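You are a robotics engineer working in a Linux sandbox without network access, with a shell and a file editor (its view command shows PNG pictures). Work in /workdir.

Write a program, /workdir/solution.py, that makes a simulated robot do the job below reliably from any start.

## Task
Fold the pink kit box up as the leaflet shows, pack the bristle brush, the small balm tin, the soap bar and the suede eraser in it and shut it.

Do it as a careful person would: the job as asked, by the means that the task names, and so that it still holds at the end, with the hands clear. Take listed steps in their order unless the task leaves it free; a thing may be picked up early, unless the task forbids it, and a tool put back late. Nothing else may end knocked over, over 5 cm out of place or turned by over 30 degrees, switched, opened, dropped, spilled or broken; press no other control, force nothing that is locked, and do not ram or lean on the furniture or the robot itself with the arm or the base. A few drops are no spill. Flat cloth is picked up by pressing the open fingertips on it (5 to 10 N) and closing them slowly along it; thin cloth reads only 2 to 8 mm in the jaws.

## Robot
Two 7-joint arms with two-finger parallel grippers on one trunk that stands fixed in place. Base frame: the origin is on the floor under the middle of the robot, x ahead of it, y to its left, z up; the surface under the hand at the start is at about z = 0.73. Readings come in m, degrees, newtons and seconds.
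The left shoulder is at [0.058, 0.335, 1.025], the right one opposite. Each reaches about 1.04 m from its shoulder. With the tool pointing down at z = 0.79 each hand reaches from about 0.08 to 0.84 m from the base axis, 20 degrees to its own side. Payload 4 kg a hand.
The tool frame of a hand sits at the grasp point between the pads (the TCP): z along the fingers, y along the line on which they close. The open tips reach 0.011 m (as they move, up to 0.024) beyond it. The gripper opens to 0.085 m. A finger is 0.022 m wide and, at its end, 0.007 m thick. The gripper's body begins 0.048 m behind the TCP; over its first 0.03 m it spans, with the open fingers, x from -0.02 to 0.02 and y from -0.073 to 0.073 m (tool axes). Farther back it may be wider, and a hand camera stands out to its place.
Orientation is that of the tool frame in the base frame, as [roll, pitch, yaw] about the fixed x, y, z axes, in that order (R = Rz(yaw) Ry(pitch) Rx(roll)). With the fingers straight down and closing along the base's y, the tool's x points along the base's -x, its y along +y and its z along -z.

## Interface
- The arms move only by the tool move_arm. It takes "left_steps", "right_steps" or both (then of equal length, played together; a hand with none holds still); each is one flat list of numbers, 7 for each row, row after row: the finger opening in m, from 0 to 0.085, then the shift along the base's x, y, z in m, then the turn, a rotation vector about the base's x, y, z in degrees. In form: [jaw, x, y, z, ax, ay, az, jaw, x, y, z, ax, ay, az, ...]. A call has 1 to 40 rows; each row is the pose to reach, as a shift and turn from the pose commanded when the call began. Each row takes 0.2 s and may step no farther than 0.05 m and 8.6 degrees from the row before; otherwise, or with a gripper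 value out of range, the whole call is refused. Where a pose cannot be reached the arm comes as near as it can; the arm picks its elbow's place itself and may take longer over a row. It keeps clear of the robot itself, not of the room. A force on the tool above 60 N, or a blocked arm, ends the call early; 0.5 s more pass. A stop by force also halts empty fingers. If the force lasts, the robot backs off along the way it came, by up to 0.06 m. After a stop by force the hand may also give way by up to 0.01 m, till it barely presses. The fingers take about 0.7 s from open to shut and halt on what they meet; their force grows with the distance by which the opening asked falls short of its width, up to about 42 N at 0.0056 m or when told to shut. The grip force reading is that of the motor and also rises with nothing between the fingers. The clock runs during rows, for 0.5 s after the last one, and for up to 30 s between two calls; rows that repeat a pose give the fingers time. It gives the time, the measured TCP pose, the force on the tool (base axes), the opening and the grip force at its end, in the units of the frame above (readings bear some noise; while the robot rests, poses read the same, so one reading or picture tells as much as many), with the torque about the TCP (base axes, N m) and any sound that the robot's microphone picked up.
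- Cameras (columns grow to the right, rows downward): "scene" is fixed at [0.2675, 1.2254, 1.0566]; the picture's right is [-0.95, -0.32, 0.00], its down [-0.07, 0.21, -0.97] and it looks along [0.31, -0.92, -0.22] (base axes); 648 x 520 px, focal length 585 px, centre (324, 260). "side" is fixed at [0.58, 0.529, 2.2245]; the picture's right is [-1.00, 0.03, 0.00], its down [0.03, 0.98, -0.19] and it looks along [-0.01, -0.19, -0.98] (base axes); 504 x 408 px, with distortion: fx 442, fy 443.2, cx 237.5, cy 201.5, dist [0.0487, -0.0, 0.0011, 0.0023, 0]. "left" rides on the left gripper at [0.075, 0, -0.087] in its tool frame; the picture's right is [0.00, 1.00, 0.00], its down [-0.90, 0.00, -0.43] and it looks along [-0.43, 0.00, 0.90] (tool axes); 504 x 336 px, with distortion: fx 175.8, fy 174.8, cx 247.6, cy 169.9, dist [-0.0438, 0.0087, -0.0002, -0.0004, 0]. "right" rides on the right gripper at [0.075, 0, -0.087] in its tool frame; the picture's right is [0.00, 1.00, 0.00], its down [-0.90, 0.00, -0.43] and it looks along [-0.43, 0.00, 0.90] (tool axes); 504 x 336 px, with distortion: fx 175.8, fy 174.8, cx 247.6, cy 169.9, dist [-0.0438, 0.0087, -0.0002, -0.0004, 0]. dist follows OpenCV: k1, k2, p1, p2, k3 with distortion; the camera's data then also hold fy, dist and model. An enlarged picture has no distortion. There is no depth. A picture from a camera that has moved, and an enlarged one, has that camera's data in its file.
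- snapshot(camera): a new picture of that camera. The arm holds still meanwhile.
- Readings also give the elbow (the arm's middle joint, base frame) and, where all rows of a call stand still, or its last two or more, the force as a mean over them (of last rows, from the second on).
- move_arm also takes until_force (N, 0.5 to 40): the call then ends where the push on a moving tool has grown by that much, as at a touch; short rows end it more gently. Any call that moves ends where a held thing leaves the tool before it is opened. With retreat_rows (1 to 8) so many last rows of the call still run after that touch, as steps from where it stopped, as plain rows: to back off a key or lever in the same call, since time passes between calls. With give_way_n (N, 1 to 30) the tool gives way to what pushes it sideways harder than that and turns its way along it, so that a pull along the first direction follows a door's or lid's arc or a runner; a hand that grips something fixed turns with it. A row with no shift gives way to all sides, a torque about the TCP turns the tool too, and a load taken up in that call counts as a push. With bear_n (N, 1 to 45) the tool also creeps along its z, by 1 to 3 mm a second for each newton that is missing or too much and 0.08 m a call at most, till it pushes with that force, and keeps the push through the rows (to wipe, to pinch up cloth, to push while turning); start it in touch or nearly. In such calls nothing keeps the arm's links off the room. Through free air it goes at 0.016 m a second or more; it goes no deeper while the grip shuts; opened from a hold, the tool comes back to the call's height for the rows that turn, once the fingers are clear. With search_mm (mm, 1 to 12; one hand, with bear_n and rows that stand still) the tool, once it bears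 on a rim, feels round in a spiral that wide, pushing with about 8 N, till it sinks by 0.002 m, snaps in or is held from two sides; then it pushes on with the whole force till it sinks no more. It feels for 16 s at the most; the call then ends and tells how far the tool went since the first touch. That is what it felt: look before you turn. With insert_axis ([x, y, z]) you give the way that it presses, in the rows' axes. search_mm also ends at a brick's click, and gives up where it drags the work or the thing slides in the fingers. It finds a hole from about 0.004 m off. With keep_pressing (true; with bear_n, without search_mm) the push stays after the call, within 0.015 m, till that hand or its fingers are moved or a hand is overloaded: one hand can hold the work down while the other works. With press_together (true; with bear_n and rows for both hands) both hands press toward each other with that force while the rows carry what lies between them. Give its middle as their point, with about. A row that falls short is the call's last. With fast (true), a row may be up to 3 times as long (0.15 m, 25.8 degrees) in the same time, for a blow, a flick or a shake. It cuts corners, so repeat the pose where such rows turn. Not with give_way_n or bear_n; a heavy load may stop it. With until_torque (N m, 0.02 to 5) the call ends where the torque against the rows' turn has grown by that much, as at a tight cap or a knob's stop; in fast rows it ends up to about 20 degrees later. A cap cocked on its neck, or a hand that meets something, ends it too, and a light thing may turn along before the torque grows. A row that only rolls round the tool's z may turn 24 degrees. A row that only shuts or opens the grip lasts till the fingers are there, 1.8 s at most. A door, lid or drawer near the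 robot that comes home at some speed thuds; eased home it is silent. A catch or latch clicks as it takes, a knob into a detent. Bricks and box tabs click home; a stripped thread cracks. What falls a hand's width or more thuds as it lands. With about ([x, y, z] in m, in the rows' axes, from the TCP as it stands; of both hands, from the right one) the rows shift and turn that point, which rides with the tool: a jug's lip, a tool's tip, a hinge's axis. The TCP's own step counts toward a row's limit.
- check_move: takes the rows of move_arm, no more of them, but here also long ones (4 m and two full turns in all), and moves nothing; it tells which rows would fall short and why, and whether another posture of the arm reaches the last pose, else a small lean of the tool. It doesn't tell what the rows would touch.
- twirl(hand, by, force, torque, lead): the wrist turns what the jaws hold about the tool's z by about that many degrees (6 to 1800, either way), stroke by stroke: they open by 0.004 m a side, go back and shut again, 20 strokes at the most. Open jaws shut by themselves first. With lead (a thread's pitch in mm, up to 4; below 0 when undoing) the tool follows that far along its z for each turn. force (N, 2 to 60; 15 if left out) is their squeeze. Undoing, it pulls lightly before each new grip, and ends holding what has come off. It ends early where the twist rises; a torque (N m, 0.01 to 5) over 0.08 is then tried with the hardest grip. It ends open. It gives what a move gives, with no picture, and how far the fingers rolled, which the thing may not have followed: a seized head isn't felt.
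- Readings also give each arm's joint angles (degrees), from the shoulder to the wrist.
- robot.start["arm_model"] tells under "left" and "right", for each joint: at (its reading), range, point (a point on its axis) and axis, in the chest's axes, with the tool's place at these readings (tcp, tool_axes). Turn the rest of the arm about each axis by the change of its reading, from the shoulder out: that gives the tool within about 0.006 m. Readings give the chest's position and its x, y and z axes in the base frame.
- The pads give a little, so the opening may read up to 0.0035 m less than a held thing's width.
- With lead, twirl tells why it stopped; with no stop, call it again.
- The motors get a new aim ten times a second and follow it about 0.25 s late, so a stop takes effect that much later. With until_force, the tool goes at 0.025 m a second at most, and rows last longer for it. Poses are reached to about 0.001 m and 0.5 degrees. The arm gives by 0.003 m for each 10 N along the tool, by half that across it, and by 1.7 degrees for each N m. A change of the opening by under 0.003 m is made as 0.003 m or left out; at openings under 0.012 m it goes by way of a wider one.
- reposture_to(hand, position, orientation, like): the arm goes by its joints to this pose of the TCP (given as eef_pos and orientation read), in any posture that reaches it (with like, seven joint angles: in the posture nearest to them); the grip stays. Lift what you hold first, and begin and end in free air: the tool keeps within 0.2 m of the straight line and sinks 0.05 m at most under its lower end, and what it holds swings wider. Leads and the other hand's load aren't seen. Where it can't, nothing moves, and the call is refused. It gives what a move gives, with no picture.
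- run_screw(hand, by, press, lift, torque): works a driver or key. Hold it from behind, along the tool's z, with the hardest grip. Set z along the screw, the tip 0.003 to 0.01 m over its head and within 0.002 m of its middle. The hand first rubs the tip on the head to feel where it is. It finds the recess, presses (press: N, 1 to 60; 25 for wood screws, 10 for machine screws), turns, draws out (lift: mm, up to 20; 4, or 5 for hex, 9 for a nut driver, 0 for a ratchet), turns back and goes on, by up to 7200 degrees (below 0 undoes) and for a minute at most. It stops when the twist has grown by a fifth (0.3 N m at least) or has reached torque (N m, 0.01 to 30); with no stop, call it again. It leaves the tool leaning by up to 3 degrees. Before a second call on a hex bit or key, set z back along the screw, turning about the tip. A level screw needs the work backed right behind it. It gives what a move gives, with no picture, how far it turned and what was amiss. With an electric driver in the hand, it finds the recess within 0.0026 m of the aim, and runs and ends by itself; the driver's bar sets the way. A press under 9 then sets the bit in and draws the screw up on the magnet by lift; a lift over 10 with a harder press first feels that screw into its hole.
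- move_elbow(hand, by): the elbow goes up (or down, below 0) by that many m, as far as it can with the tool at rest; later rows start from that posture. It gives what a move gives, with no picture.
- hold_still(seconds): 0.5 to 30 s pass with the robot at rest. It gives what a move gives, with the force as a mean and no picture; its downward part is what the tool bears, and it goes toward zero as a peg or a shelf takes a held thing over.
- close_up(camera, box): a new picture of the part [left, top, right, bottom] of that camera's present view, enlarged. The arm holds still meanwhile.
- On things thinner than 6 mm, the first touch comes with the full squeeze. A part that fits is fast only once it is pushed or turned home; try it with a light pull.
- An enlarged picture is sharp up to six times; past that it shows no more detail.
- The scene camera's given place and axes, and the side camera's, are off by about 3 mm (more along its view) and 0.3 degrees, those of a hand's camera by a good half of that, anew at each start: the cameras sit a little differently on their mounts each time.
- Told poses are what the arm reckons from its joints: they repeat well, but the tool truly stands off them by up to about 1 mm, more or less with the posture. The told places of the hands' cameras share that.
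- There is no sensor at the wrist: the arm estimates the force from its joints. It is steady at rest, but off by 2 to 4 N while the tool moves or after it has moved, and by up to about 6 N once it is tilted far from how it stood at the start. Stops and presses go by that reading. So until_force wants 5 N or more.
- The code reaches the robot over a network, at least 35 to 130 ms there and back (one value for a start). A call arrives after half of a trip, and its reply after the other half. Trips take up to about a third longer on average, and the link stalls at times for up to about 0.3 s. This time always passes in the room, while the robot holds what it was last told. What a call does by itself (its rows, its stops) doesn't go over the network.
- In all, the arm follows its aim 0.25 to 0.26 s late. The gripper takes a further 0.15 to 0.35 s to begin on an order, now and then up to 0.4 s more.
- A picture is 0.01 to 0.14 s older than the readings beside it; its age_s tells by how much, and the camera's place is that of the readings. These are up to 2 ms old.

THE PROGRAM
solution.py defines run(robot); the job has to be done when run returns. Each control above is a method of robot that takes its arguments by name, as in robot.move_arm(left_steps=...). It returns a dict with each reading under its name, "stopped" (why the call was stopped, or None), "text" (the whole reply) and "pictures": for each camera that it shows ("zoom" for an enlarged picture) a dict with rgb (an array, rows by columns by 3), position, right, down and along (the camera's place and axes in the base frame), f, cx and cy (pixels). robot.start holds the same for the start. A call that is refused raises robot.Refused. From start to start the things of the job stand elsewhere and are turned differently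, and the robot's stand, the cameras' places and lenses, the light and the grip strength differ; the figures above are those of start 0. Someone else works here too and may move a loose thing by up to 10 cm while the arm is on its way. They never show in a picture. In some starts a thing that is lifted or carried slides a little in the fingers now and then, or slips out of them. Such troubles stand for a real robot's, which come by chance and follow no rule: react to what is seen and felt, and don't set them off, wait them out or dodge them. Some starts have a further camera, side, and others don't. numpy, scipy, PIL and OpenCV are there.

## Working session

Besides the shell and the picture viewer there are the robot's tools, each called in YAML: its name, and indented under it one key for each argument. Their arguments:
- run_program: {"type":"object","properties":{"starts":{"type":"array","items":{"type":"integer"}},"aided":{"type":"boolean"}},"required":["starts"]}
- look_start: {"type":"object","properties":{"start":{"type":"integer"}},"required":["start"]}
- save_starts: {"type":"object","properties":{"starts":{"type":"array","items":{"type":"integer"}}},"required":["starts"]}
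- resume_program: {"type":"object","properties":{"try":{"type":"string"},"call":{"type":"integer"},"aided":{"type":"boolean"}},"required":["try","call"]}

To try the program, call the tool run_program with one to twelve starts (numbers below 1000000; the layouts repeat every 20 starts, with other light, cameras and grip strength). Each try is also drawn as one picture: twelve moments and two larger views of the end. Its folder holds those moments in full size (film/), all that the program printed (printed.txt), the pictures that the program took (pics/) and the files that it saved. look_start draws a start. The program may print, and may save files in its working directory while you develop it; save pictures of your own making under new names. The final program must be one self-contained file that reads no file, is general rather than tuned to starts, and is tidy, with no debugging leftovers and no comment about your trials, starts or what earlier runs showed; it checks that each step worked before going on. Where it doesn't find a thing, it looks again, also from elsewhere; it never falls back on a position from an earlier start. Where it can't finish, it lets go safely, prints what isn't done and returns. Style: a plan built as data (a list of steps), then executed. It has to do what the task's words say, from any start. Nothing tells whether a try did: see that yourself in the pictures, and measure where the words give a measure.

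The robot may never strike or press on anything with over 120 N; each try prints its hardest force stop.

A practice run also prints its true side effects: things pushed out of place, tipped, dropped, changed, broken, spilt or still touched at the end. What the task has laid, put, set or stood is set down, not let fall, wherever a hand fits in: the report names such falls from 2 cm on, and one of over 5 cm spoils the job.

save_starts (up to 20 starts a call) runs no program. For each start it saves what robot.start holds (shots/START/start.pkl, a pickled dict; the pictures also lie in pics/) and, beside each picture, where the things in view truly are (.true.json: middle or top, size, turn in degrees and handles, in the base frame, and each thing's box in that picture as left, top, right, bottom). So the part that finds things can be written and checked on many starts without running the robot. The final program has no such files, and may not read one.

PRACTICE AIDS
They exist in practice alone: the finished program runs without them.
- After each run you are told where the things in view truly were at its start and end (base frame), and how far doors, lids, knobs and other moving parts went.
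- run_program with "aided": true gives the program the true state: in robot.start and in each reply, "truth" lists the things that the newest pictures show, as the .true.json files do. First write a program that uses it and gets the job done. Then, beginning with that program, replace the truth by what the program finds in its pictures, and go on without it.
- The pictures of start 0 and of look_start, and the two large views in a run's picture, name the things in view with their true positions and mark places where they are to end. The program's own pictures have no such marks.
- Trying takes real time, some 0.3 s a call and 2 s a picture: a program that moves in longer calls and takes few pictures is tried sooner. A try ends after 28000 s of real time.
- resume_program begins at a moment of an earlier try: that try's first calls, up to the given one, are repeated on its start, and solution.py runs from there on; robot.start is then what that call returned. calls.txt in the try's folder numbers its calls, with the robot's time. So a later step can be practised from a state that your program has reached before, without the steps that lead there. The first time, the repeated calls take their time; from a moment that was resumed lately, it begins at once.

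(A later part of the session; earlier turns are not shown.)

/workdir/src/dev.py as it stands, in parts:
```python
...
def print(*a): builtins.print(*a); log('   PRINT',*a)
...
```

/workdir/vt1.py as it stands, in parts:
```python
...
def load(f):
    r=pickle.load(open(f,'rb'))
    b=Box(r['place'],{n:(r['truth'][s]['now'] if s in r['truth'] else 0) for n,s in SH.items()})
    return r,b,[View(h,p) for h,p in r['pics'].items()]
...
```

```bash
cd /workdir && cat src/b_job.py
```

```text
# ---------------------------------------------------------------- the work

def raised(q, by):
    return q + vec(0, 0, by, 0, 0, 0, 0)


def at_height(q, z):
    return np.r_[q[:2], TABLE + z, q[3:]]


def opened(q, jaw):
    return np.r_[q[:6], jaw]


def toward(degrees):
    return vec(cos(degrees), sin(degrees))


def metres(*points):
    return np.array(points) / 1000


class Job:
    """The robot at the box. Points are in the box's axes: x toward the lid, y to the left, z up from the table."""

    def __init__(self, robot):
        self.arms, self.sight = Arms(robot), Sight()
        self.box, self.table, self.views = None, {}, []
        self.attempt, self.load = 0, None

    # ---- moving

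    def move(self, paths, **options):
        """Run {hand: [pose, ...]}. Tells whether a touch that was asked for ended it."""
        stopped = self.arms.move(paths, carrying=bool(self.load), **options)
        if stopped and ("until_force" not in options or "left the tool" in stopped):
            raise Failed(stopped)
        return bool(stopped)

    def go(self, hand, path, **options):
        return self.move({hand: path}, **options)

    def travel(self, goals, height=0.12):
        """Up, across and down to {hand: pose}."""
        over = lambda q: at_height(q, max(height, q[2] - TABLE))
        self.move({hand: [over(self.arms.aim[hand]), over(goal), goal] for hand, goal in goals.items()})

    def press(self, hand, q, force, sideways=(0, 0), free=None):
        """Press down at q till the hand bears with about that force and pushes sideways as asked."""
        free = self.arms.force(hand) if free is None else free
        goal = raised(q, -force / 3000)
        for _ in range(4):
            self.go(hand, [goal], step=0.008)
            miss = -vec(*sideways, -force) - (self.arms.force(hand) - free)
            if abs(miss[2]) < min(0.12 * force, 4) and np.linalg.norm(miss[:2]) < 4:
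                break
            goal = goal - np.r_[np.clip(miss / (1600, 1600, 2300), -0.009, 0.009), 0, 0, 0, 0]
            goal[2] = max(goal[2], q[2] - 0.033)

    def holder(self, x, y, heading, lean):
        """The pose of shut fingers that hold the flat card down."""
        return self.box.pose((x, y, CARD + 0.011 * sin(np.hypot(*lean))), heading, lean)

    def side_holder(self, hand, x, y):
        """The pose in which the other hand holds the card, leaning away from this hand's side."""
        s = SIGN[hand]
        return self.holder(x, -y * s, -90 * s, (0, -25 * s))

    def let_go(self, hand, by=0.01):
        q = np.r_[self.arms.measured(hand)[:3], self.arms.aim[hand][3:]]
        self.go(hand, [q, raised(q, by)], step=0.015)

    def back_off(self):
        """Set down what is carried, let go of the card and lift both hands."""
        arms, load, self.load = self.arms, self.load, None
        for hand in HANDS:
            q = opened(arms.measured(hand), arms.aim[hand][6])
            if arms.holds(hand):
                if hand == load:
                    arms.move({hand: [at_height(q, 0.02)]}, step=0.005, until_force=6)
                    q = arms.aim[hand]
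                q = opened(q, min(0.085, arms.width(hand) + (0.012 if hand == load else 0.05)))
            arms.move({hand: [q, q, q, at_height(q, max(0.2, q[2] - TABLE))]}, step=0.02)

    # ---- looking

    def view(self, hand, table=None):
        return View(hand, self.arms.call("snapshot", camera=hand)["pictures"][hand], table)

    def view_from_sides(self, box):
        self.travel({hand: box.pose((0.05, 0.09 * s, 0.212), 90 * s, (0, 15 * s)) for hand, s in SIGN.items()}, 0.235)
        self.views = [self.view(hand) for hand in HANDS]
        self.table = {view.hand: view.table for view in self.views}
        return self.views

    def find_blank(self):
        """Find the flat blank from the front, then calibrate both cameras on it from the sides as well."""
        headings = {hand: 180 * np.sign(self.arms.aim[hand][3]) for hand in HANDS}

        def view_from_front(box):
            self.travel({hand: box.pose((0, 0.085 * s, 0.2), headings[hand]) for hand, s in SIGN.items()}, 0.22)
            return [self.view(hand) for hand in HANDS]

        for place in ((0.48, 0.12, 0), (0.48, -0.12, 0), (0.38, 0.25, 0), (0.58, 0, 0)):
            views = view_from_front(Box(place))
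            box = self.sight.search(views, Box(place))
            if self.sight.matches(views, box):
                break
        else:
            raise Failed("the flat box is nowhere to be seen")
        if abs(box.place[2]) > 25:
            raise Failed("the box lies turned too far for the arms to fold it")
        views = view_from_front(box)
        self.travel({hand: box.pose((0.05, 0.17 * s, 0.212), headings[hand]) for hand, s in SIGN.items()})
        self.travel({hand: box.pose((0.05, 0.17 * s, 0.212), 90 * s) for hand, s in SIGN.items()})
        self.box = self.sight.calibrate(views + self.view_from_sides(box), box)

    def look(self, expected):
        """Bring the box's place and the folds that were worked on up to date."""
        for _ in range(3):
            views = self.view_from_sides(self.box)
            box = self.sight.track(views, self.box, expected)
            if not self.sight.matches(views, box):
                box = self.sight.track(views, self.sight.search(views, self.box), expected)
            if self.sight.matches(views, box):
                shift, self.box = np.linalg.norm(box.place[:2] - self.box.place[:2]), box
                if shift < 0.03:
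                    return
        raise Failed("the box can't be made out")

    # ---- folding

    def lift_edge(self, hand, hinge, out, length, heading, hold, angle, lean=(0, 0)):
        """Prise a flat panel off the table: push its edge toward the crease and drag it up by friction.

        The panel reaches `length` from `hinge` in the direction `out`, and the other hand holds the card at `hold`.
        Returns the fingertip's pose by distance from the crease and height, and how far the arm gave.
        """
        box, arms, force = self.box, self.arms, 28
        ahead, shift = box.axes[:2, :2] @ toward(out), vec(0, 0)

        def tip(r, z):
            return box.pose((*(hinge + (r + shift[0]) * toward(out)), z + shift[1]), heading,
                            1.5 * toward(out) + lean, spot=(-0.011 * cos(heading - out), 0, 0))

        outside = length + 0.008
        self.travel({hand: tip(outside, 0.02), OTHER[hand]: raised(hold, 0.008)})
        self.press(OTHER[hand], hold, 42, 9 * ahead)
        self.go(hand, [tip(outside, 0.005), tip(outside, -0.002), tip(outside, -0.002)])
        shift[1] = arms.measured(hand)[2] - tip(length, 0)[2]
        if shift[1] > 0.005:
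            raise Failed("the finger did not get down to the table")
        r = length - force / 2100
        self.go(hand, [tip(outside, -0.001), tip(r, -0.001)], step=0.005)
        for _ in range(3):
            push = arms.force(hand)[:2] @ ahead
            if push > force - 2:
                break
            r -= min(0.009, (force - push) / 1400)
            self.go(hand, [tip(r, -0.001)], step=0.005)
        lag = (arms.measured(hand) - arms.aim[hand])[:2] @ ahead
        show(self, f'edge lag={lag*1000:.1f} shift={(r + lag - length)*1000:.1f},{shift[1]*1000:.1f}', 'both')  #dev
        if abs(r + lag - length) < 0.008:
            shift[0] = r + lag - length
        self.go(hand, [tip((length - lag) * cos(a), (length - 0.008) * sin(a)) for a in np.linspace(0, angle, 7)[1:]])
        self.go(hand, [tip(outside, (length - 0.012) * sin(angle))], step=0.012)
        show(self, 'flip', hand)  #dev
        return tip, lag

    def flip(self, hand, hinge, out, length, hold, depth):
        """Raise a flat panel and crease it to `depth` degrees, since card springs back by almost half."""
        tip, lag = self.lift_edge(hand, hinge, out, length, out, hold, 38)
        outside, r = length + 0.008, length - 0.0085
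        self.go(hand, [tip(outside, 0.005), tip(outside, 0), tip(outside, 0), tip(length, 0), tip(length - lag / 2, 0)])
        up = [tip((length - lag * share) * cos(a), r * sin(a))
              for a, share in ((12, 0.5), (24, 0.4), (36, 0.25), (50, 0.1), (65, 0))]
        over = [tip(r * cos(a) + CARD / 2 * sin(a), r * sin(a) + CARD / 2 * (1 - cos(a)))
                for a in [*np.arange(80, depth - 4, 14), depth, depth]]
        self.go(hand, up + over)
        show(self, 'over', hand)  #dev
        self.go(hand, over[-3::-1] + [tip(0.035, 0.04)])

    def raise_side(self, hand):
        self.flip(hand, vec(0, SIGN[hand] * HALF_Y), 90 * SIGN[hand], WALL, self.side_holder(hand, 0, 0.03), 141)
        self.let_go(OTHER[hand])

    def fold_ears(self, hand):
        """Sweep each ear round its crease on the leaning side wall, then nudge that wall up again."""
        s, box, hold = SIGN[hand], self.box, self.side_holder(hand, 0, 0.03)

        def tip(end, a, r=0.045):
            wall = HALF_Y + np.interp(a, (0, 60, 120), (0.0073, 0.0052, 0.0073))
            return box.pose((end * (0.0735 + r * cos(a) + 0.011 * sin(a)), s * (wall - r * sin(a) + 0.014 * cos(a)),
                             0.027 + 0.012 * max(0, sin(a))), 90 * s)

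        self.travel({OTHER[hand]: raised(hold, 0.008), hand: box.pose((-0.115, s * 0.14, 0.08), 90 * s)})
        self.press(OTHER[hand], hold, 18)
        for end, ear in ((-1, "front ear"), (1, "back ear")):
            if box.angle[f"{hand} {ear}"] > 82:
                continue
            self.travel({hand: tip(end, -35)}, 0.09)
            sweep = [tip(end, a) for a in np.linspace(-15, 183, 12)]
            self.go(hand, sweep + sweep[-1:])
            show(self, 'ear', hand)  #dev
            self.go(hand, sweep[-2:3:-1] + [tip(end, 45)])
            self.go(hand, [tip(end, a) for a in (60, 80, 100, 110, 100, 90, 80, 70, 55)] + [raised(tip(end, 55), 0.05)])
            show(self, 'rest')  #dev
        beside = lambda y: box.pose((0, s * y, 0.028), 90 * s, spot=(-0.011, 0, 0))
        self.travel({hand: beside(0.14)}, 0.09)
        self.go(hand, [beside(0.0935), beside(0.0935), beside(0.125)], step=0.015)
        self.let_go(OTHER[hand])

    def lift_front(self):
        """Prise up the front's far edge and push the whole front up against the ears once, to crease it."""
        hold = self.holder(0.015, -0.01, 0, (12, 18))
        tip, _ = self.lift_edge("right", vec(-0.1285, -0.01), 180, 0.051, 0, hold, 48, (0, -12))
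        for points, step in (([(-190, 5), (-190, 0), (-190, 0), (-176, 0), (-172, 10), (-162, 28), (-145, 48)], 0.015),
                             ([(-122, 65), (-101, 76), (-84, 80), (-67, 80)], 0.015),
                             ([(-100, 84), (-160, 100)], 0.025)):
            self.go("right", [tip(-0.1285 - x, z) for x, z in metres(*points)], step=step)
            show(self, 'front', 'right')  #dev
        self.let_go("left")

    def stand_sides(self):
        """Set the right side upright; the open left hand then keeps both up by pressing on the back ears."""
        box = self.box
        around = lambda y, z, jaw: box.pose((-0.035, y, z), 180, jaw=jaw)
        on_ears = lambda y, z: box.pose((0.075, y, z), 0, jaw=0.085)
        self.travel({"right": around(-0.104, 0.07, 0.05), "left": on_ears(0.014, 0.075)}, 0.13)
        self.go("right", [around(*q) for q in metres((-104, 8, 50), (-98, 7, 28), (-93.5, 6, 14), (-91.5, 5, 6))],
                step=0.02)
        self.go("left", [on_ears(*q) for q in metres((14, 58), (7, 50), (0, 44))], step=0.008)
        self.press("left", on_ears(0, 0.044), 20)
        show(self, 'ears', 'left')  #dev
        self.go("right", [around(-HALF_Y, 0.006, 0.025), around(-HALF_Y, 0.07, 0.025), box.pose((-0.08, -0.13, 0.13), 180)])
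        show(self, 'off')  #dev

    def lock_front(self):
        """Roll the front wall over the ears, squeeze it flat and press its tabs into their slots."""
        box, arms = self.box, self.arms

        def fingers(*spans, times=1):
            """The right hand's poses, each given by its near and far fingertip's x and their height in mm."""
            return [box.pose(((near + far) / 2, -0.035, z + 0.0035), 90, (0, -18), far - near)
                    for near, far, z in metres(*spans) for _ in range(times)]

        shut = lambda *points: fingers(*[(x, x, z) for x, z in points])
        on_top = lambda z: box.pose((-0.072, 0.055, z), 90, (0, 22))
        self.stand_sides()
        self.travel({"right": shut((-185, 35))[0]}, 0.13)
        if box.angle["inner wall"] < 42:
            self.go("right", shut((-150, 42), (-122, 58), (-101, 65), (-81, 67)), step=0.015)
        else:
            self.go("right", shut((-120, 30), (-87, 36), (-87, 67), (-81, 67)), step=0.012)
        show(self, 'wall up', 'both')  #dev
        self.go("right", shut((-67, 59), (-63, 53), (-60, 48), (-57, 42), (-57, 38)), step=0.012)
        show(self, 'crease', 'both')  #dev
        self.go("right", shut((-55, 64)) + fingers((-110, -50, 64), times=2) + fingers((-110, -41, 60)))
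        self.go("right", fingers((-105, -39, 45), (-78, -38, 42), (-78, -38, 34), (-78, -43, 26), (-78, -52, 19), times=2),
                step=0.012)
        show(self, 'roll', 'both')  #dev
        self.go("right", fingers((-78, -60, 17), (-78, -65, 18), (-78, -65, 18), times=2), step=0.012)
        show(self, f'roll w={arms.width("right")*1000:.1f}', 'both')  #dev
        self.let_go("left", 0.04)
        self.go("right", fingers((-75, -72, 20), times=4), step=0.012)
        show(self, f'squeeze w={arms.width("right")*1000:.1f}', 'right')  #dev
        self.go("left", [box.pose((0.03, 0.07, 0.1), 45, (0, 15)), on_top(0.084), on_top(0.062)])
        free, arms.heard = arms.force("left"), ""
        for _ in range(3):
            self.go("right", fingers((-78, -69, 20), times=3))
            self.press("left", on_top(0.057), 47, free=free)
            show(self, 'lock', 'both')  #dev
            if "click" not in arms.heard:
                self.go("right", fingers((-78, -69, 13), times=2), step=0.004)
                show(self, 'drag', 'both')  #dev
            self.go("right", fingers((-81, -63, 13), times=3))
            show(self, 'home', 'both')  #dev
            if "click" in arms.heard:
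                break
            self.let_go("left", 0.005)
            self.go("right", fingers((-75, -72, 20), times=4), step=0.012)
        self.let_go("left", 0.06)
        self.go("right", fingers((-105, -20, 30), times=3) + fingers((-105, -20, 90)))

    def draw_near(self):
        """Slide the tray toward the robot, so that both hands reach the lid's far end."""
        box, way = self.box, self.box.place[0] - 0.44
        if way > 0.008:
            hook = lambda x, z: box.pose((x, 0, z), 0, jaw=0.085, spot=(-0.011, 0, 0))
            self.travel({"left": hook(-0.05, 0.022), "right": box.pose((-0.1, -0.22, 0.2), -90)})
            self.go("left", [hook(-0.068 - way, 0.022)], step=0.012)
            self.go("left", [hook(-0.055 - way, 0.022), hook(-0.055 - way, 0.08)])
            self.box = Box((*box.point(-way, 0, 0)[:2], box.place[2]), box.angle)

    def fold_wing(self, hand):
        """Crease the lid's wing, and push the back ear well in so that the wing will pass it."""
        s, box = SIGN[hand], self.box
        self.flip(hand, vec(0.21, s * 0.087), 90 * s, 0.041, self.side_holder(hand, 0.2, 0.035), 98)
        sweep = [box.pose((0.0735 + 0.044 * cos(a) + 0.011 * sin(a), s * (HALF_Y - 0.044 * sin(a) + 0.0125 * cos(a)),
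                           0.028), 90 * s) for a in np.linspace(50, 178, 9)]
        self.travel({hand: sweep[0]}, 0.09)
        self.go(hand, sweep + sweep[-1:])
        self.go(hand, sweep[-2:1:-1] + [raised(sweep[1], 0.05)])
        self.let_go(OTHER[hand])

    def fold_flap(self):
        self.flip("left", vec(0.27, 0), 0, 0.0405, self.holder(0.16, -0.01, -90, (-10, -25)), 186)
        self.let_go("right")

    def behind_lid(self, wall, lid=0, reach=0.124):
        """The pose of the shut left hand that holds the back wall and the lid at these angles."""
        if lid == 0:
            x = HALF_X + np.interp(wall, (20, 50), (0.191, 0.194)) * cos(wall) + CARD / 2 * sin(wall)
            z = 0.194 * sin(wall) - 0.02
        else:
            x, z = HALF_X - reach * sin(lid) + CARD / 2 * cos(lid), 0.05 + reach * cos(lid) + CARD / 2 * sin(lid)
        return self.box.pose((x, 0, z), 0, spot=(-0.011, 0, 0))

    def raise_back(self):
        """Lift the lid by its flap, get behind it and push the back wall upright, to crease it."""
        box, hold = self.box, self.holder(-0.025, -0.01, -90, (-10, -25))

        def flap(a, jaw, up=0.015):
            return box.pose((HALF_X + 0.194 * cos(a) - up * sin(a), 0, CARD / 2 + 0.194 * sin(a) + up * cos(a)),
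                            -90, (-a, 0), jaw)

        rest = box.angle["back wall"]
        self.travel({"left": flap(rest, 0.03, 0.055), "right": raised(hold, 0.008)}, 0.1)
        self.press("right", hold, 20)
        self.go("left", [flap(rest, 0.03), flap(rest, 0), flap(rest, 0)])
        show(self, f'pinch w={self.arms.width("left")}', 'both')  #dev
        self.go("left", [flap(a, 0) for a in np.linspace(rest, 48, 7)[1:]])
        self.go("left", [flap(a, 0) for a in (40, 32, 24, 18)] + [flap(18, 0.03)] * 2 + [flap(18, 0.03, 0.06)])
        show(self, 'released', 'both')  #dev
        self.travel({"left": self.behind_lid(8) + np.r_[box.axes[:, 0] * 0.014, 0, 0, 0, 0]}, 0.14)
        self.go("left", [self.behind_lid(a) for a in (8, 15, 22, 30, 40, 50, 60, 70, 80, 90)]
                + [self.behind_lid(90, a) for a in (8, 16)], step=0.025)
        show(self, 'over', 'left')  #dev
        self.go("left", [self.behind_lid(90, 8)] + [self.behind_lid(a) for a in (85, 70, 55, 40, 30)])
        self.let_go("right")

    # ---- packing

    def unpacked(self):
        """The goods that the last look did not show in their places in the box."""
        def in_place(name):
            seen = [self.sight.find(view, name, self.box.point(0, 0, CARD), 0.1) for view in self.views]
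            seen = [self.box.local(*place[:2]) for place in seen if place is not None]
            log(name, [((p - GOODS[name].spot) * 1000).round() for p in seen])  #dev
            return any(np.all(abs(place - GOODS[name].spot) < 0.012) for place in seen)

        return [name for name in GOODS if not in_place(name)]

    def packer(self, y):
        """Travel goals that keep one hand away, and the hand that packs a good which lies at this y."""
        hand = "left" if max(self.box.place[1], y) > 0.23 else "right"
        if hand == "left":
            return hand, {"right": self.box.pose((0.05, -0.6, 0.25), -90)}
        return hand, {"left": self.box.pose((0.05, 0.25, 0.25), 90)}

    def level(self, place):
        """The height of the highest thing that a good at this place may stand on."""
        return CARD if np.all(abs(self.box.local(*place[:2])) < (HALF_X, HALF_Y)) else BOARD

    def seek(self, name):
        """Look for a good beside the box and in it, from one place after another."""
        for x, y, heading in ((0.03, -0.25, -90), (-0.02, -0.04, -90), (0.03, -0.35, -90), (0.02, -0.29, -30),
                              (-0.06, -0.2, -120), (0, 0.12, -90), (0, 0.28, -90)):
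            q = self.box.pose((x, y, 0.15), heading)
            hand, away = self.packer(q[1])
            self.travel({hand: q, **away}, 0.16)
            place = self.sight.find(self.view(hand, self.table[hand]), name, np.r_[q[:2], TABLE + BOARD], 0.22)
            record(self, 'seek', name, place)  #dev
            if place is not None:
                return place
        raise Failed(f"the {name} is nowhere to be seen")

    def hover(self, name, place, jaw):
        """Bring an open hand over a good, and follow the good till it is seen to lie right under the hand."""
        good = GOODS[name]
        hand, away = self.packer(place[1])
        for _ in range(4):
            heading = (place[2] + 180) % 180 - 180 if good.size[0] > good.size[1] else -40 * (self.attempt % 3)
            floor = np.r_[place[:2], TABLE + self.level(place)]
            q = pose(floor + (0, 0, 0.065), heading, jaw=jaw)
            self.travel({hand: q, **away}, 0.09)
            seen = self.sight.find(self.view(hand, self.table[hand]), name, floor, 0.14)
            record(self, 'hover', name, seen)  #dev
            if seen is None:
                break
            shift, place = np.linalg.norm(seen[:2] - place[:2]), seen
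            if shift < 0.008:
                return hand, np.r_[place[:2], q[2:]]
        raise Failed(f"the {name} is no longer where it was seen")

    def pack_one(self, name):
        box, arms, good = self.box, self.arms, GOODS[name]
        width = good.size[1]
        grip, jaw = width - 0.005, width + (0.024, 0.012, 0.008)[self.attempt % 3]
        hand, q = self.hover(name, self.seek(name), jaw)
        tips_at = lambda q, z, jaw: at_height(q, z + tip_reach(jaw))
        self.go(hand, [tips_at(q, -0.003, jaw)], step=0.005, until_force=6)
        floor = arms.measured(hand)[2] - TABLE - tip_reach(jaw)
        show(self, f'touch {floor*1000:.1f}', hand)  #dev
        if floor > BOARD + 0.005:
            raise Failed(f"a finger met something at the {name}")
        q = tips_at(q, floor + 0.003, width)
        self.go(hand, [q] + [opened(q, grip)] * 3)
        show(self, f'grip {name} w={arms.width(hand)*1000:.1f} g={arms.state[hand+"_grip_force"]}', hand)  #dev
        if not arms.holds(hand) or abs(arms.width(hand) - width) > 0.005:
            raise Failed(f"the {name} is not in the fingers")
        self.load = hand
        over = lambda x, y, z: opened(box.pose((x, y, z), good.heading, jaw=width), grip)
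        lifted = lambda z: tips_at(opened(q, grip), z, width)
        if box.local(*q[:2])[1] < -0.17:
            path = [lifted(0.046), over(good.spot[0], -0.17, 0.046), over(good.spot[0], -0.15, 0.07)]
        else:
            path = [lifted(0.07)]
        self.go(hand, path + [over(*good.spot, 0.07)], step=0.03)
        self.go(hand, [over(*good.spot, 0.002)], step=0.005, until_force=6)
        show(self, 'down', hand)  #dev
        self.load, q = None, opened(arms.aim[hand], width + 0.009)
        self.go(hand, [q, q, q, at_height(q, 0.11)])

    def pack(self):
        """Pack each good that is not in its place yet, with a second try for one that got away."""
        for name in self.unpacked():
            for _ in range(2):
                try:
                    self.pack_one(name)
                    break
                except Failed as reason:
                    print(f"packing the {name}: {reason}")
                    self.back_off()

    # ---- shutting

    def straddle(self, hand, lid, depth, lift=0.0):
        """One fingertip lies on the lid, the other beside its wing, `depth` inside the wing's upright place."""
        s, jaw, slope = SIGN[hand], 0.066, 90 - lid
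        ahead = np.interp(lid, (41, 62), (0.08, 0.094))
        x, z = HALF_X - ahead, 0.05 + (ahead * sin(slope) + CARD / 2) / cos(slope)
        return self.box.pose((x + 0.011, s * (0.0885 - depth), z - jaw * sin(35) + lift), 0, (0, 35 * s), jaw,
                             (0, -s * jaw / 2, 0))

    def shoehorn(self, x, z):
        lean = (-23, -np.clip(100 * (self.box.place[1] - 0.13), 0, 14))
        return self.box.pose((x, -0.04, z), 180, lean, spot=(-0.011, 0, 0))

    def hold_front(self):
        """Lay the right fingers on the front wall: they hold the tray and lead the lid's flap in like a shoehorn."""
        self.travel({"right": self.shoehorn(-0.095, 0.067)})
        self.go("right", [self.shoehorn(-0.059, 0.067)], step=0.02)
        self.press("right", self.shoehorn(-0.059, 0.061), 15)
        show(self, 'guide', 'right')  #dev

    def lower_lid(self):
        """Swing the lid over; both hands then squeeze its wings in and lower them between the sides."""
        box = self.box
        self.hold_front()
        self.travel({"left": self.behind_lid(28) + vec(0.008, 0, 0, 0, 0, 0, 0)}, 0.22)
        self.go("left", [self.behind_lid(a) for a in (32, 40, 50, 60, 70, 80, 90)]
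                + [self.behind_lid(90, a) for a in (10, 20, 30, 38, 44, 41)], step=0.025)
        show(self, 'up', 'both')  #dev
        self.let_go("right")
        self.go("right", [box.pose((-0.1, -0.16, 0.1), 90, (-10, -25)), self.straddle("right", 41, -0.075, 0.01),
                          self.straddle("right", 41, -0.035, 0.006), self.straddle("right", 41, -0.035)])
        self.go("left", [raised(self.arms.aim["left"], 0.02), self.straddle("left", 41, -0.035, 0.04),
                         self.straddle("left", 41, -0.035)])
        for stage in ((41, 0), (41, 0.006), (48, 0.006), (54, 0.006), (54, -0.015), (54, -0.015, 0.04)):
            self.move({hand: [self.straddle(hand, *stage)] for hand in HANDS}, step=0.01)
            show(self, f'straddle {stage}', 'both')  #dev

    def shut_lid(self):
        """Push the lid down, its flap sliding along the right fingers into the box, and press it home."""
        on_lid = lambda a: self.behind_lid(90, a, 0.095)
        self.hold_front()
        self.travel({"left": on_lid(55)}, 0.16)
        for a in (64, 69, 74, 79):
            self.go("left", [on_lid(a)], step=0.015)
            show(self, f'lid {a}', 'both')  #dev
        self.go("right", [self.shoehorn(-0.085, 0.07), self.box.pose((-0.11, -0.1, 0.1), 180, (-5, -15))])
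        for a in (84, 88, 92, 95):
            if self.go("left", [on_lid(a)], step=0.015, until_force=15):
                break
        show(self, f'lid {a}', 'left')  #dev
        self.let_go("left", 0.1)


# ---------------------------------------------------------------- the plan

# folds: {panel: (least, usual, most)}, the angles at which the card has to rest afterwards
Step = namedtuple("Step", "what action arguments folds packs", defaults=((), {}, False))
LEANING, SQUARE, EAR, WING = (48, 70, 100), (80, 89, 100), (80, 90, 112), (33, 46, 75)

PLAN = [
    *[Step(f"raise the {hand} side", Job.raise_side, (hand,), {f"{hand} side": LEANING}) for hand in HANDS[::-1]],
    *[Step(f"fold the {hand} ears in", Job.fold_ears, (hand,),
           {f"{hand} front ear": EAR, f"{hand} back ear": EAR, f"{hand} side": LEANING}) for hand in HANDS[::-1]],
    Step("lift the front wall", Job.lift_front, (), {"front wall": (20, 35, 95), "inner wall": (-5, 22, 70)}),
    Step("roll the front wall over the ears and lock it", Job.lock_front, (),
         {"front wall": SQUARE, "wall top": (65, 90, 115), "inner wall": (65, 90, 115),
          "left side": SQUARE, "right side": SQUARE}),
    Step("draw the tray within reach", Job.draw_near),
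    *[Step(f"fold the lid's {hand} wing", Job.fold_wing, (hand,), {f"{hand} wing": WING, f"{hand} back ear": EAR})
      for hand in HANDS[::-1]],
    Step("fold the lid's flap", Job.fold_flap, (), {"flap": (78, 91, 115)}),
    Step("raise the back wall", Job.raise_back, (), {"back wall": (26, 35, 60)}),
    Step("pack the brush, the tin, the soap and the eraser", Job.pack, packs=True),
    Step("lower the lid with its wings inside", Job.lower_lid, (),
         {"back wall": (72, 85, 100), "lid": (50, 64, 100), "left wing": (70, 87, 115), "right wing": (70, 87, 115)}),
    Step("shut the lid with its flap tucked in", Job.shut_lid, (),
         {"back wall": (84, 90, 100), "lid": (86, 92, 105), "flap": (65, 91, 125)}),
]
ATTEMPTS = 4


def carry_out(job, step):
    """Do a step and look at the outcome; do it again till the outcome is right."""
    for job.attempt in range(ATTEMPTS):
        try:
            step.action(job, *step.arguments)
        except Failed as reason:
            print(f"{step.what}: {reason}")
            job.back_off()
        job.look({name: usual for name, (_, usual, _) in step.folds.items()})
        record(job, step.action.__name__, *step.arguments)  #dev
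        amiss = [f"the {name} stands at {job.box.angle[name]:.0f} degrees"
                 for name, (least, _, most) in step.folds.items() if not least <= job.box.angle[name] <= most]
        if step.packs:
            amiss += [f"the {name} is not in its place" for name in job.unpacked()]
        if not amiss:
            return
        print(f"{step.what}: {', '.join(amiss)}")
    raise Failed(", ".join(amiss))


def run(robot):
    job, left = Job(robot), list(PLAN)
    try:
        left = begin(job, left)  #dev
        if job.box is None:  #dev
          job.find_blank()
        record(job, 'flat'); keep(job, left)  #dev
        while left:
            carry_out(job, left[0])
            left.pop(0)
            if keep(job, left): return  #dev
        print("The box is folded, packed and shut.")
    except (Failed, robot.Refused) as reason:
        job.back_off()
        print(f"Stopped: {reason}. Not done: {'; '.join(step.what for step in left)}.")
```

```bash
cd /workdir && cat src/dev.py mk.py lg.sh vt1.py mont.py; ls; ls runs | tail -20
```

```text
# ---------------------------------------------------------------- development helpers
import time, pickle, base64, builtins
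np.set_printoptions(precision=1, suppress=True, linewidth=200)
SHORT={'left side':'sL','right side':'sR','left front ear':'feL','right front ear':'feR','left back ear':'beL','right back ear':'beR','front wall':'fw','wall top':'top','inner wall':'in','back wall':'bw','lid':'lid','left wing':'wL','right wing':'wR','flap':'flap'}
TRUTH={}
LOG=open('log.txt','w')
def log(*a): builtins.print(*a,file=LOG,flush=True)
def print(*a): builtins.print(*a); log('   PRINT',*a)
_call=Arms.call
NCALL=[0]; PICS={}
def note(r):
    if r.get('truth'): TRUTH['fresh']=set()
    for t in r.get('truth') or []:
        n=t['name'].replace('pink kit box ','').replace('lid wing','wing').replace('lid flap','flap'); n=SHORT.get(n,n); TRUTH[n]=t; TRUTH['fresh'].add(n)
def call(self,name,**a):
    r=_call(self,name,**a); old=TRUTH.get('fresh',set()); note(r); NCALL[0]+=1
    if name=='snapshot':
        PICS[a['camera']]=r['pictures'][a['camera']]
        if TRUTH: TRUTH['fresh']|=old
    if r.get('stopped') and 'as much as was asked' not in r['stopped']: log('   STOP',NCALL[0],r['stopped'].replace('stopped in ','')[:90])
    for l in r['text'].split('\n'):
        if any(w in l for w in ('sound','heard','short','click','thud')): log('   NOTE',NCALL[0],l.replace('approached as far as the arm can','')[:160])
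    return r
Arms.call=call
def show(job,tag,hand=None,quiet=False):
    a=job.arms; o=f"[{NCALL[0]}] {tag}: "
    if TRUTH and not quiet:
        b=TRUTH['pink kit box']; hide=('feL','feR','sL','sR','fw','in') if TRUTH.get('fw',{}).get('now',0)>85 and TRUTH.get('wR',{}).get('now',0)>20 else ()
        o+=' '.join(f"{k}{'' if k in TRUTH['fresh'] else '?'}={TRUTH[k]['now']:.0f}" for k in SHORT.values() if k in TRUTH and abs(TRUTH[k]['now'])>1.4 and k not in hide)
        o+=f" box {b['centre'][0]*1000:.0f},{b['centre'][1]*1000:.0f},{b['yaw']+90:.0f}"+(f" tilt {b['tilt']}" if b['tilt'] else '')
    for h in ([hand] if hand in HANDS else HANDS if hand else []):
        o+=f" |{h[0]} z{(a.measured(h)[2]-TABLE-tip_reach(a.width(h)))*1000:.0f} e"+','.join(f"{v:.0f}" for v in (a.measured(h)-a.aim[h])[:3]*1000)+' F'+','.join(f"{v:.0f}" for v in a.force(h))
    if tag in ('guide',): o+=' J '+' '.join(h[0]+','.join(f"{a.state[h+'_joint angles'][k]:.0f}" for k in (2,4,5,6)) for h in HANDS)
    log(o)
def true_place():
    b=TRUTH['pink kit box']; F=TRUTH['fresh']; P=[(0,0)]; Q=[b['centre'][:2]]
    flat=lambda *ks: all(k in TRUTH and abs(TRUTH[k]['now'])<2.5 for k in ks)
    for k,p,ok in (('sL',(0,.0915),1),('sR',(0,-.0915),1),('fw',(-.0765,0),1),('bw',(.0765,0),1),('lid',(.126,0),flat('bw')),('flap',(.27,0),flat('bw','lid'))):
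        if ok and k in F: P.append(p); Q.append(TRUTH[k]['pivot'][:2])
    for k in ('lid','flap'):
        if k in F and 'bw' in F and 'lid' in F and not flat('bw'):
            w,l=TRUTH['bw']['now'],TRUTH['lid']['now']
            P.append((.0765+.0495*cos(w)+(.144*cos(w+l) if k=='flap' else 0),0)); Q.append(TRUTH[k]['pivot'][:2])
    P,Q=np.array(P),np.array(Q); p,q=P-P.mean(0),Q-Q.mean(0)
    S=(p*p).sum(); y0=b['yaw']+90
    yaw=np.degrees(np.arctan2((p[:,0]*q[:,1]-p[:,1]*q[:,0]).sum(),(p*q).sum())) if S>0.004 else y0
    w=S/(np.degrees(.0003)**2); yaw=(yaw*w+y0/.09)/(w+1/.09)
    return np.r_[Q.mean(0)-turn((0,0,1),yaw)[:2,:2]@P.mean(0),yaw]
NREC=[0]; LASTANG={}
def record(job,tag,*more):
    NREC[0]+=1; b=job.box; aided='pink kit box' in TRUTH
    pickle.dump(dict(pics=dict(PICS),truth=dict(TRUTH),place=true_place() if aided else b.place,est=(b.place,b.angle),mounts=job.sight.mounts,table=job.table,more=more),open(f'rec_{NREC[0]:02d}_{tag}.pkl','wb')); PICS.clear()
    if tag in ('seek','hover'):
        n,p=more; o='none' if p is None else f'{p*(1000,1000,1)} {np.round(job.sight.last[0])}'
        if p is not None and n in TRUTH: o+=f" err {(p[:2]-TRUTH[n]['centre'][:2])*1000} {(p[2]-TRUTH[n]['yaw']+90)%180-90:.0f}"
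        return log(f'[{NCALL[0]}] {tag} {n}',o)
    o=f"[{NCALL[0]}] == {tag} {' '.join(more)} t={job.arms.state['time']:.0f} {b.place*(1000,1000,1)} m{job.sight.share[0]:.2f} "
    o+=' '.join(f"{SHORT[k]}={v:.0f}"+(f"/{TRUTH[SHORT[k]]['now']:.0f}" if SHORT[k] in TRUTH else '') for k,v in b.angle.items() if v!=LASTANG.get(k,0)); LASTANG.update(b.angle)
    if aided: o+=f" err {(b.place-true_place())*(1000,1000,1)}"
    log(o)
KEPT={}
def keep(job,left):
    KEPT[(round(job.arms.state['time'],1),round(job.arms.state['left_eef_pos'][1],2))]=dict(call=NCALL[0],left=len(left),place=job.box.place,angle=job.box.angle,mounts=job.sight.mounts,table=job.table,aim=dict(job.arms.aim))
    pickle.dump(KEPT,open('kept.pkl','wb'))
    return len(PLAN)-len(left)>=LAST
_init=Arms.__init__
def init(self,robot):
    robot.start.setdefault('arm_model',{'left':{'axis':[[0,0,-1]]*7},'right':{'axis':[[0,0,1]]*7}}); note(robot.start); _init(self,robot)
Arms.__init__=init
def begin(job,left):
    st=job.arms.state
    if st['time']<0.1: return left
    K=pickle.loads(base64.b64decode(STATES))
    k=K[min(K,key=lambda k:abs(k[0]-st['time'])+50*abs(k[1]-st['left_eef_pos'][1]))]
    job.box=Box(k['place'],k['angle']); job.sight.mounts=k['mounts']; job.table=k['table']; job.arms.aim=k['aim']; LASTANG.update(k['angle'])
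    job.look({}); return left[len(left)-k['left']:]
#!/usr/bin/env python3
"""mk.py final | mk.py LAST [run dirs with kept.pkl] [extra.py]"""
import sys,re,pickle,base64,py_compile
src=''.join(open('src/'+f).read() for f in ('a_rig.py','ab_sight.py','b_job.py'))
if sys.argv[1]=='final':
    src=''.join(l for l in src.splitlines(True) if not l.rstrip().endswith('#dev'))
    src=src.replace('          job.find_blank()','        job.find_blank()')
else:
    K={}
    for d in sys.argv[2:]:
        if not d.endswith('.py'): K.update(pickle.load(open(d+'/kept.pkl','rb')))
    src+=open('src/dev.py').read()+f"LAST={sys.argv[1]}\nSTATES={base64.b64encode(pickle.dumps(K))!r}\n"
    for d in sys.argv[2:]:
        if d.endswith('.py'): src+=open(d).read()
open('solution.py','w').write(src); py_compile.compile('solution.py',doraise=True)
#!/bin/bash
# usage: lg.sh run start [grep pattern]
d=$(ls -d runs/*$1_start$2 | tail -1); echo "== $d"; grep -E "${3:-.}" $d/log.txt | cut -c1-${4:-150}
import sys,glob,pickle,time
exec(open('src/a_rig.py').read()); exec(open('src/ab_sight.py').read())
np.set_printoptions(precision=1,suppress=True,linewidth=200)
SH={'left side':'sL','right side':'sR','left front ear':'feL','right front ear':'feR','left back ear':'beL','right back ear':'beR','front wall':'fw','wall top':'top','inner wall':'in','back wall':'bw','lid':'lid','left wing':'wL','right wing':'wR','flap':'flap'}
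def load(f):
    r=pickle.load(open(f,'rb'))
    b=Box(r['place'],{n:(r['truth'][s]['now'] if s in r['truth'] else 0) for n,s in SH.items()})
    return r,b,[View(h,p) for h,p in r['pics'].items()]
if __name__=='__main__':
    ims=[]
    for f in sys.argv[1:]:
        r,b,vs=load(f); row=[]
        for v in vs:
            t=time.time(); d=v.draw(b.shapes(),np.zeros(6)); dt=time.time()-t
            e=(v.pink-cv2.GaussianBlur(d,(0,0),.8))*v.trust
            row.append(np.clip(128+e*200,0,255).astype(np.uint8)[55:235,95:415])
        ims.append(np.hstack(row))
    print(dt); cv2.imwrite('v/m1.png',cv2.resize(np.vstack(ims),None,fx=2.5,fy=2.5,interpolation=cv2.INTER_CUBIC))
import sys,cv2,numpy as np
def mont(files,out,cols=3,w=None,scale=1):
    ims=[cv2.imread(f) for f in files]
    ims=[cv2.resize(i,None,fx=scale,fy=scale,interpolation=cv2.INTER_CUBIC if scale>1 else cv2.INTER_AREA) for i in ims]
    H=max(i.shape[0] for i in ims);W=max(i.shape[1] for i in ims)
    rows=(len(ims)+cols-1)//cols
    M=np.zeros((rows*H,cols*W,3),np.uint8)
    for k,i in enumerate(ims):
        cv2.putText(i,files[k].split('/')[-1],(3,15),0,0.5,(0,255,255),1)
        M[k//cols*H:k//cols*H+i.shape[0],k%cols*W:k%cols*W+i.shape[1]]=i
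    cv2.imwrite(out,M)
if __name__=='__main__':
    mont(sys.argv[4:],sys.argv[1],int(sys.argv[2]),scale=float(sys.argv[3]))
__pycache__
arm.py
e1.py
e1_full.py
e2.py
lg.sh
lib0.py
mk.py
mk.sh
mont.py
pics
rect.py
rect2.py
runs
shots
solution.py
src
start0
v
vt1.py
vt2.py
vt3.py
vt4.py
vt5.py
vt6.py
048_start6
048_start7
048_start9
049_start7
050_start12
050_start18
050_start2
050_start7
050_start9
051_start21
051_start23
051_start26
051_start27
051_start29
051_start34
051_start35
052_start35
052_start41
052_start44
052_start53
```

```bash
cd /workdir && ls runs/052_start53 runs/052_start53/pics | head -80; for s in 35 41 44 53; do ./lg.sh 052 $s "seek|hover|grip|PRINT"; done; nproc
```

```text
runs/052_start53:
calls.txt
film
film.png
kept.pkl
log.txt
pics
printed.txt
rec_01_flat.pkl
rec_02_raise_side.pkl
rec_03_raise_side.pkl
rec_04_fold_ears.pkl
rec_05_fold_ears.pkl
rec_06_lift_front.pkl
rec_07_lock_front.pkl
rec_08_draw_near.pkl
rec_09_fold_wing.pkl
rec_10_fold_wing.pkl
rec_11_fold_flap.pkl
rec_12_raise_back.pkl
rec_13_seek.pkl
rec_14_hover.pkl
rec_15_seek.pkl
rec_16_hover.pkl
rec_17_seek.pkl
rec_18_hover.pkl
rec_19_seek.pkl
rec_20_hover.pkl
rec_21_seek.pkl
rec_22_hover.pkl
rec_23_pack.pkl
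rec_24_seek.pkl
rec_25_hover.pkl
rec_26_seek.pkl
rec_27_hover.pkl
rec_28_pack.pkl
rec_29_seek.pkl
rec_30_hover.pkl
rec_31_seek.pkl
rec_32_hover.pkl
rec_33_pack.pkl
rec_34_seek.pkl
rec_35_hover.pkl
rec_36_seek.pkl
rec_37_hover.pkl
rec_38_pack.pkl
solution.py

runs/052_start53/pics:
000_left.json
000_left.png
000_right.json
000_right.png
000_scene.json
000_scene.png
000_side.json
000_side.png
002_left.json
002_left.png
003_right.json
003_right.png
006_left.json
006_left.png
007_right.json
007_right.png
012_left.json
012_left.png
013_right.json
013_right.png
032_left.json
032_left.png
033_right.json
033_right.png
053_left.json
053_left.png
054_right.json
054_right.png
076_left.json
076_left.png
077_right.json
== runs/052_start35
[201] seek bristle brush [ 502.6 -158.7   90. ] [81. 28.] err [-2.4  1.3] 0
[203] hover bristle brush [ 504.1 -160.2   90. ] [27. 81.] err [-0.9 -0.2] 0
[205] grip bristle brush w=28.0 g=22.7: beL=93 beR=93 top?=92 bw=35 wL=46 wR=46 flap?=92 box 448,161,0 |r z12 e-0,0,0 F-0,1,1
[210] seek small balm tin [429.1 -93.7  90. ] [41. 41.] err [-0.9  1.3] 0
[212] hover small balm tin [428.1 -96.2  90. ] [42. 43.] err [-1.9 -1.2] 0
[214] grip small balm tin w=50.0 g=18.7: beL?=93 beR=93 top=92 bw=35 wL=46 wR=46 flap?=92 box 448,161,0 |r z12 e-1,-0,-3 F-0,1,0
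[219] seek soap bar [ 425.9 -187.1   94.1] [45. 65.] err [0.9 0.9] 0
[221] hover soap bar [ 425.9 -189.6   90. ] [67. 38.] err [ 0.9 -1.6] -4
[223] grip soap bar w=39.9 g=22.1: beL=93 beR=93 top?=92 bw?=34 wL=46 wR=46 flap?=92 box 448,162,0 |r z11 e-1,-0,-3 F1,1,2
[228] seek suede eraser [ 353.4 -129.3   85.4] [54. 32.] err [1.4 0.7] 0
[230] hover suede eraser [ 350.8 -130.6   85.9] [56. 27.] err [-1.2 -0.6] 1
[232] grip suede eraser w=28.0 g=22.9: beL=93 beR=93 top=92 bw?=34 wL=46 wR?=46 flap?=92 box 446,162,-1 |r z12 e-1,0,-0 F-1,0,1
   PRINT The box is folded, packed and shut.
== runs/052_start41
   PRINT roll the front wall over the ears and lock it: stopped in row 3 (left hand): the force on the tool passed its limit at 61 N (the readings are
   PRINT roll the front wall over the ears and lock it: the front wall stands at 49 degrees, the wall top stands at 21 degrees, the inner wall stands 
[233] seek bristle brush [ 505.9 -159.8   91.3] [28. 80.] err [0.9 0.2] 1
[235] hover bristle brush [ 506.4 -160.8   90. ] [80. 27.] err [ 1.4 -0.8] 0
[237] grip bristle brush w=28.1 g=16.9: beL=93 beR=93 top?=87 bw=35 wL=46 wR=46 flap?=92 box 444,152,4 |r z12 e-0,-0,0 F-0,-2,-0
[242] seek small balm tin [430.2 -95.3  45. ] [40. 40.] err [ 0.2 -0.3] -45
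[244] hover small balm tin [428.7 -95.3  90. ] [42. 41.] err [-1.3 -0.3] 0
[246] grip small balm tin w=50.0 g=17.4: beL?=93 beR=93 top=87 bw=35 wL=46 wR=46 flap?=92 box 444,152,4 |r z11 e-0,-1,-0 F-1,-2,2
[251] seek soap bar [ 427.9 -187.9   94.8] [46. 65.] err [2.9 0.1] 1
[253] hover soap bar [ 427.6 -190.4   92.1] [39. 69.] err [ 2.6 -2.4] -2
[255] grip soap bar w=40.0 g=18.2: beL=93 beR=93 top?=87 bw?=35 wL=46 wR=46 flap=92 box 444,152,4 |r z11 e0,0,-1 F-0,-1,-0
[260] seek suede eraser [ 354.8 -131.4   85.9] [55. 32.] err [ 2.8 -1.4] 1
[262] hover suede eraser [ 351.9 -130.8   85. ] [57. 28.] err [-0.1 -0.8] 0
[264] grip suede eraser w=28.1 g=19.0: beL=93 beR=93 top=87 bw?=34 wL=46 wR?=46 flap?=92 box 441,151,3 |r z12 e0,0,0 F0,0,-0
   PRINT The box is folded, packed and shut.
== runs/052_start44
[205] seek bristle brush [ 503.7 -159.5   90. ] [80. 27.] err [-1.3  0.5] 0
[207] hover bristle brush [ 504.2 -160.5   90. ] [80. 27.] err [-0.8 -0.5] 0
[209] grip bristle brush w=28.1 g=21.0: beL=93 beR=94 top?=85 bw?=35 wL=47 wR=46 flap=91 box 444,175,1 |r z12 e-0,0,-0 F0,-1,-0
[214] seek small balm tin [429.7 -94.5 180. ] [40. 41.] err [-0.3  0.5] -90
[216] hover small balm tin [426.2 -93.5  45. ] [43. 35.] err [-3.8  1.5] -45
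[218] grip small balm tin w=50.0 g=19.4: beL?=93 beR=94 top=85 bw=35 wL=47 wR=46 flap?=91 box 444,175,1 |r z11 e-0,-0,-0 F-1,-1,-1
[223] seek soap bar [ 425.6 -187.4   91.6] [44. 64.] err [0.6 0.6] -2
[225] hover soap bar [ 426.6 -189.9   90. ] [67. 38.] err [ 1.6 -1.9] -4
[227] grip soap bar w=40.0 g=24.6: beL=93 beR=94 top?=85 bw?=35 wL=47 wR=46 flap=91 box 444,175,1 |r z12 e0,-0,0 F-1,0,1
[232] seek suede eraser [ 353.8 -130.1   85.6] [54. 31.] err [ 1.8 -0.1] 1
[234] hover suede eraser [ 373.3 -182.6   90. ] [53. 29.] err [-1.7  0.4] 2
[236] hover suede eraser [ 375.  -184.3   88.5] [55. 26.] err [-0.  -1.3] 0
[238] grip suede eraser w=28.1 g=24.5: beL=93 beR=94 top?=85 bw?=34 wL=47 wR?=46 flap=91 box 442,175,1 |r z12 e0,1,-0 F-2,-0,-1
   PRINT The box is folded, packed and shut.
== runs/052_start53
[206] seek bristle brush [ 505.7 -159.2   90. ] [27. 79.] err [0.7 0.8] 0
[208] hover bristle brush [ 506.2 -161.2   90. ] [80. 27.] err [ 1.2 -1.2] 0
[210] grip bristle brush w=28.1 g=17.4: beL=93 beR=93 top?=90 bw=35 wL=46 wR=46 flap?=92 box 443,161,1 |r z11 e-0,1,-0 F3,2,-3
[215] seek small balm tin [431.1 -95.    6.3] [40. 39.] err [1.1 0. ] -84
[217] hover small balm tin [430.1 -95.   90. ] [42. 42.] err [0.1 0. ] 0
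[219] grip small balm tin w=50.0 g=17.3: beL?=93 beR=93 top=90 bw=35 wL=46 wR=46 flap?=92 box 443,161,1 |r z12 e1,-1,0 F2,2,-2
[224] seek soap bar [ 428.1 -187.9   93.2] [45. 64.] err [3.1 0.1] -1
[226] hover soap bar none
   PRINT packing the soap bar: the soap bar is no longer where it was seen
[230] seek soap bar [ 428.  -187.7   94.4] [44. 63.] err [3.  0.3] 0
[232] hover soap bar none
   PRINT packing the soap bar: the soap bar is no longer where it was seen
[236] seek suede eraser [ 355.3 -130.6   84.8] [55. 31.] err [ 3.3 -0.6] -0
[238] hover suede eraser [ 352.7 -131.4   85.2] [55. 27.] err [ 0.7 -1.4] 0
[240] grip suede eraser w=28.1 g=17.9: beL=93 beR=93 top=90 bw?=35 wL=46 wR?=46 flap?=92 box 443,161,1 |r z12 e-0,0,-0 F3,-0,-2
   PRINT pack the brush, the tin, the soap and the eraser: the soap bar is not in its place
[248] seek soap bar [ 427.8 -187.7   93.4] [44. 64.] err [2.8 0.3] -1
[250] hover soap bar none
   PRINT packing the soap bar: the soap bar is no longer where it was seen
[254] seek soap bar [ 427.8 -187.9   93.6] [44. 64.] err [2.8 0.1] -0
[256] hover soap bar none
   PRINT packing the soap bar: the soap bar is no longer where it was seen
   PRINT pack the brush, the tin, the soap and the eraser: the soap bar is not in its place
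[263] seek soap bar [ 428.2 -187.5   93.8] [45. 63.] err [3.2 0.5] -0
[265] hover soap bar none
   PRINT packing the soap bar: the soap bar is no longer where it was seen
[269] seek soap bar [ 427.9 -187.6   93.2] [44. 63.] err [2.9 0.4] -1
[271] hover soap bar none
   PRINT packing the soap bar: the soap bar is no longer where it was seen
   PRINT pack the brush, the tin, the soap and the eraser: the soap bar is not in its place
[278] seek soap bar [ 427.9 -187.9   93.6] [44. 64.] err [2.9 0.1] -0
[280] hover soap bar none
   PRINT packing the soap bar: the soap bar is no longer where it was seen
[284] seek soap bar [ 428.  -187.7   93.6] [44. 64.] err [3.  0.3] -0
[286] hover soap bar none
   PRINT packing the soap bar: the soap bar is no longer where it was seen
   PRINT pack the brush, the tin, the soap and the eraser: the soap bar is not in its place
   PRINT Stopped: the soap bar is not in its place. Not done: pack the brush, the tin, the soap and the eraser; lower the lid with its wings inside; s
2
```

```bash
cd /workdir && cat > vt7.py <<'EOF'
from vt1 import *
fs=sorted(glob.glob('runs/052*/rec_*hover*.pkl'))
ims=[]
for f in fs:
    r=pickle.load(open(f,'rb'))
    for h,p in r['pics'].items():
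        im=p['rgb'][60:230,150:350,::-1].copy()
        im=cv2.resize(im,None,fx=1.3,fy=1.3,interpolation=cv2.INTER_CUBIC)
        cv2.putText(im,f[9:18]+r['more'][0][-6:],(3,15),0,0.5,(0,0,255),1)
        ims.append(im)
print(len(ims))
ims=ims[:30]
while len(ims)%6: ims.append(np.zeros_like(ims[0]))
cv2.imwrite('v/h1.png',np.vstack([np.hstack(ims[i:i+6]) for i in range(0,len(ims),6)]))
EOF
python3 vt7.py
```

```text
24
```

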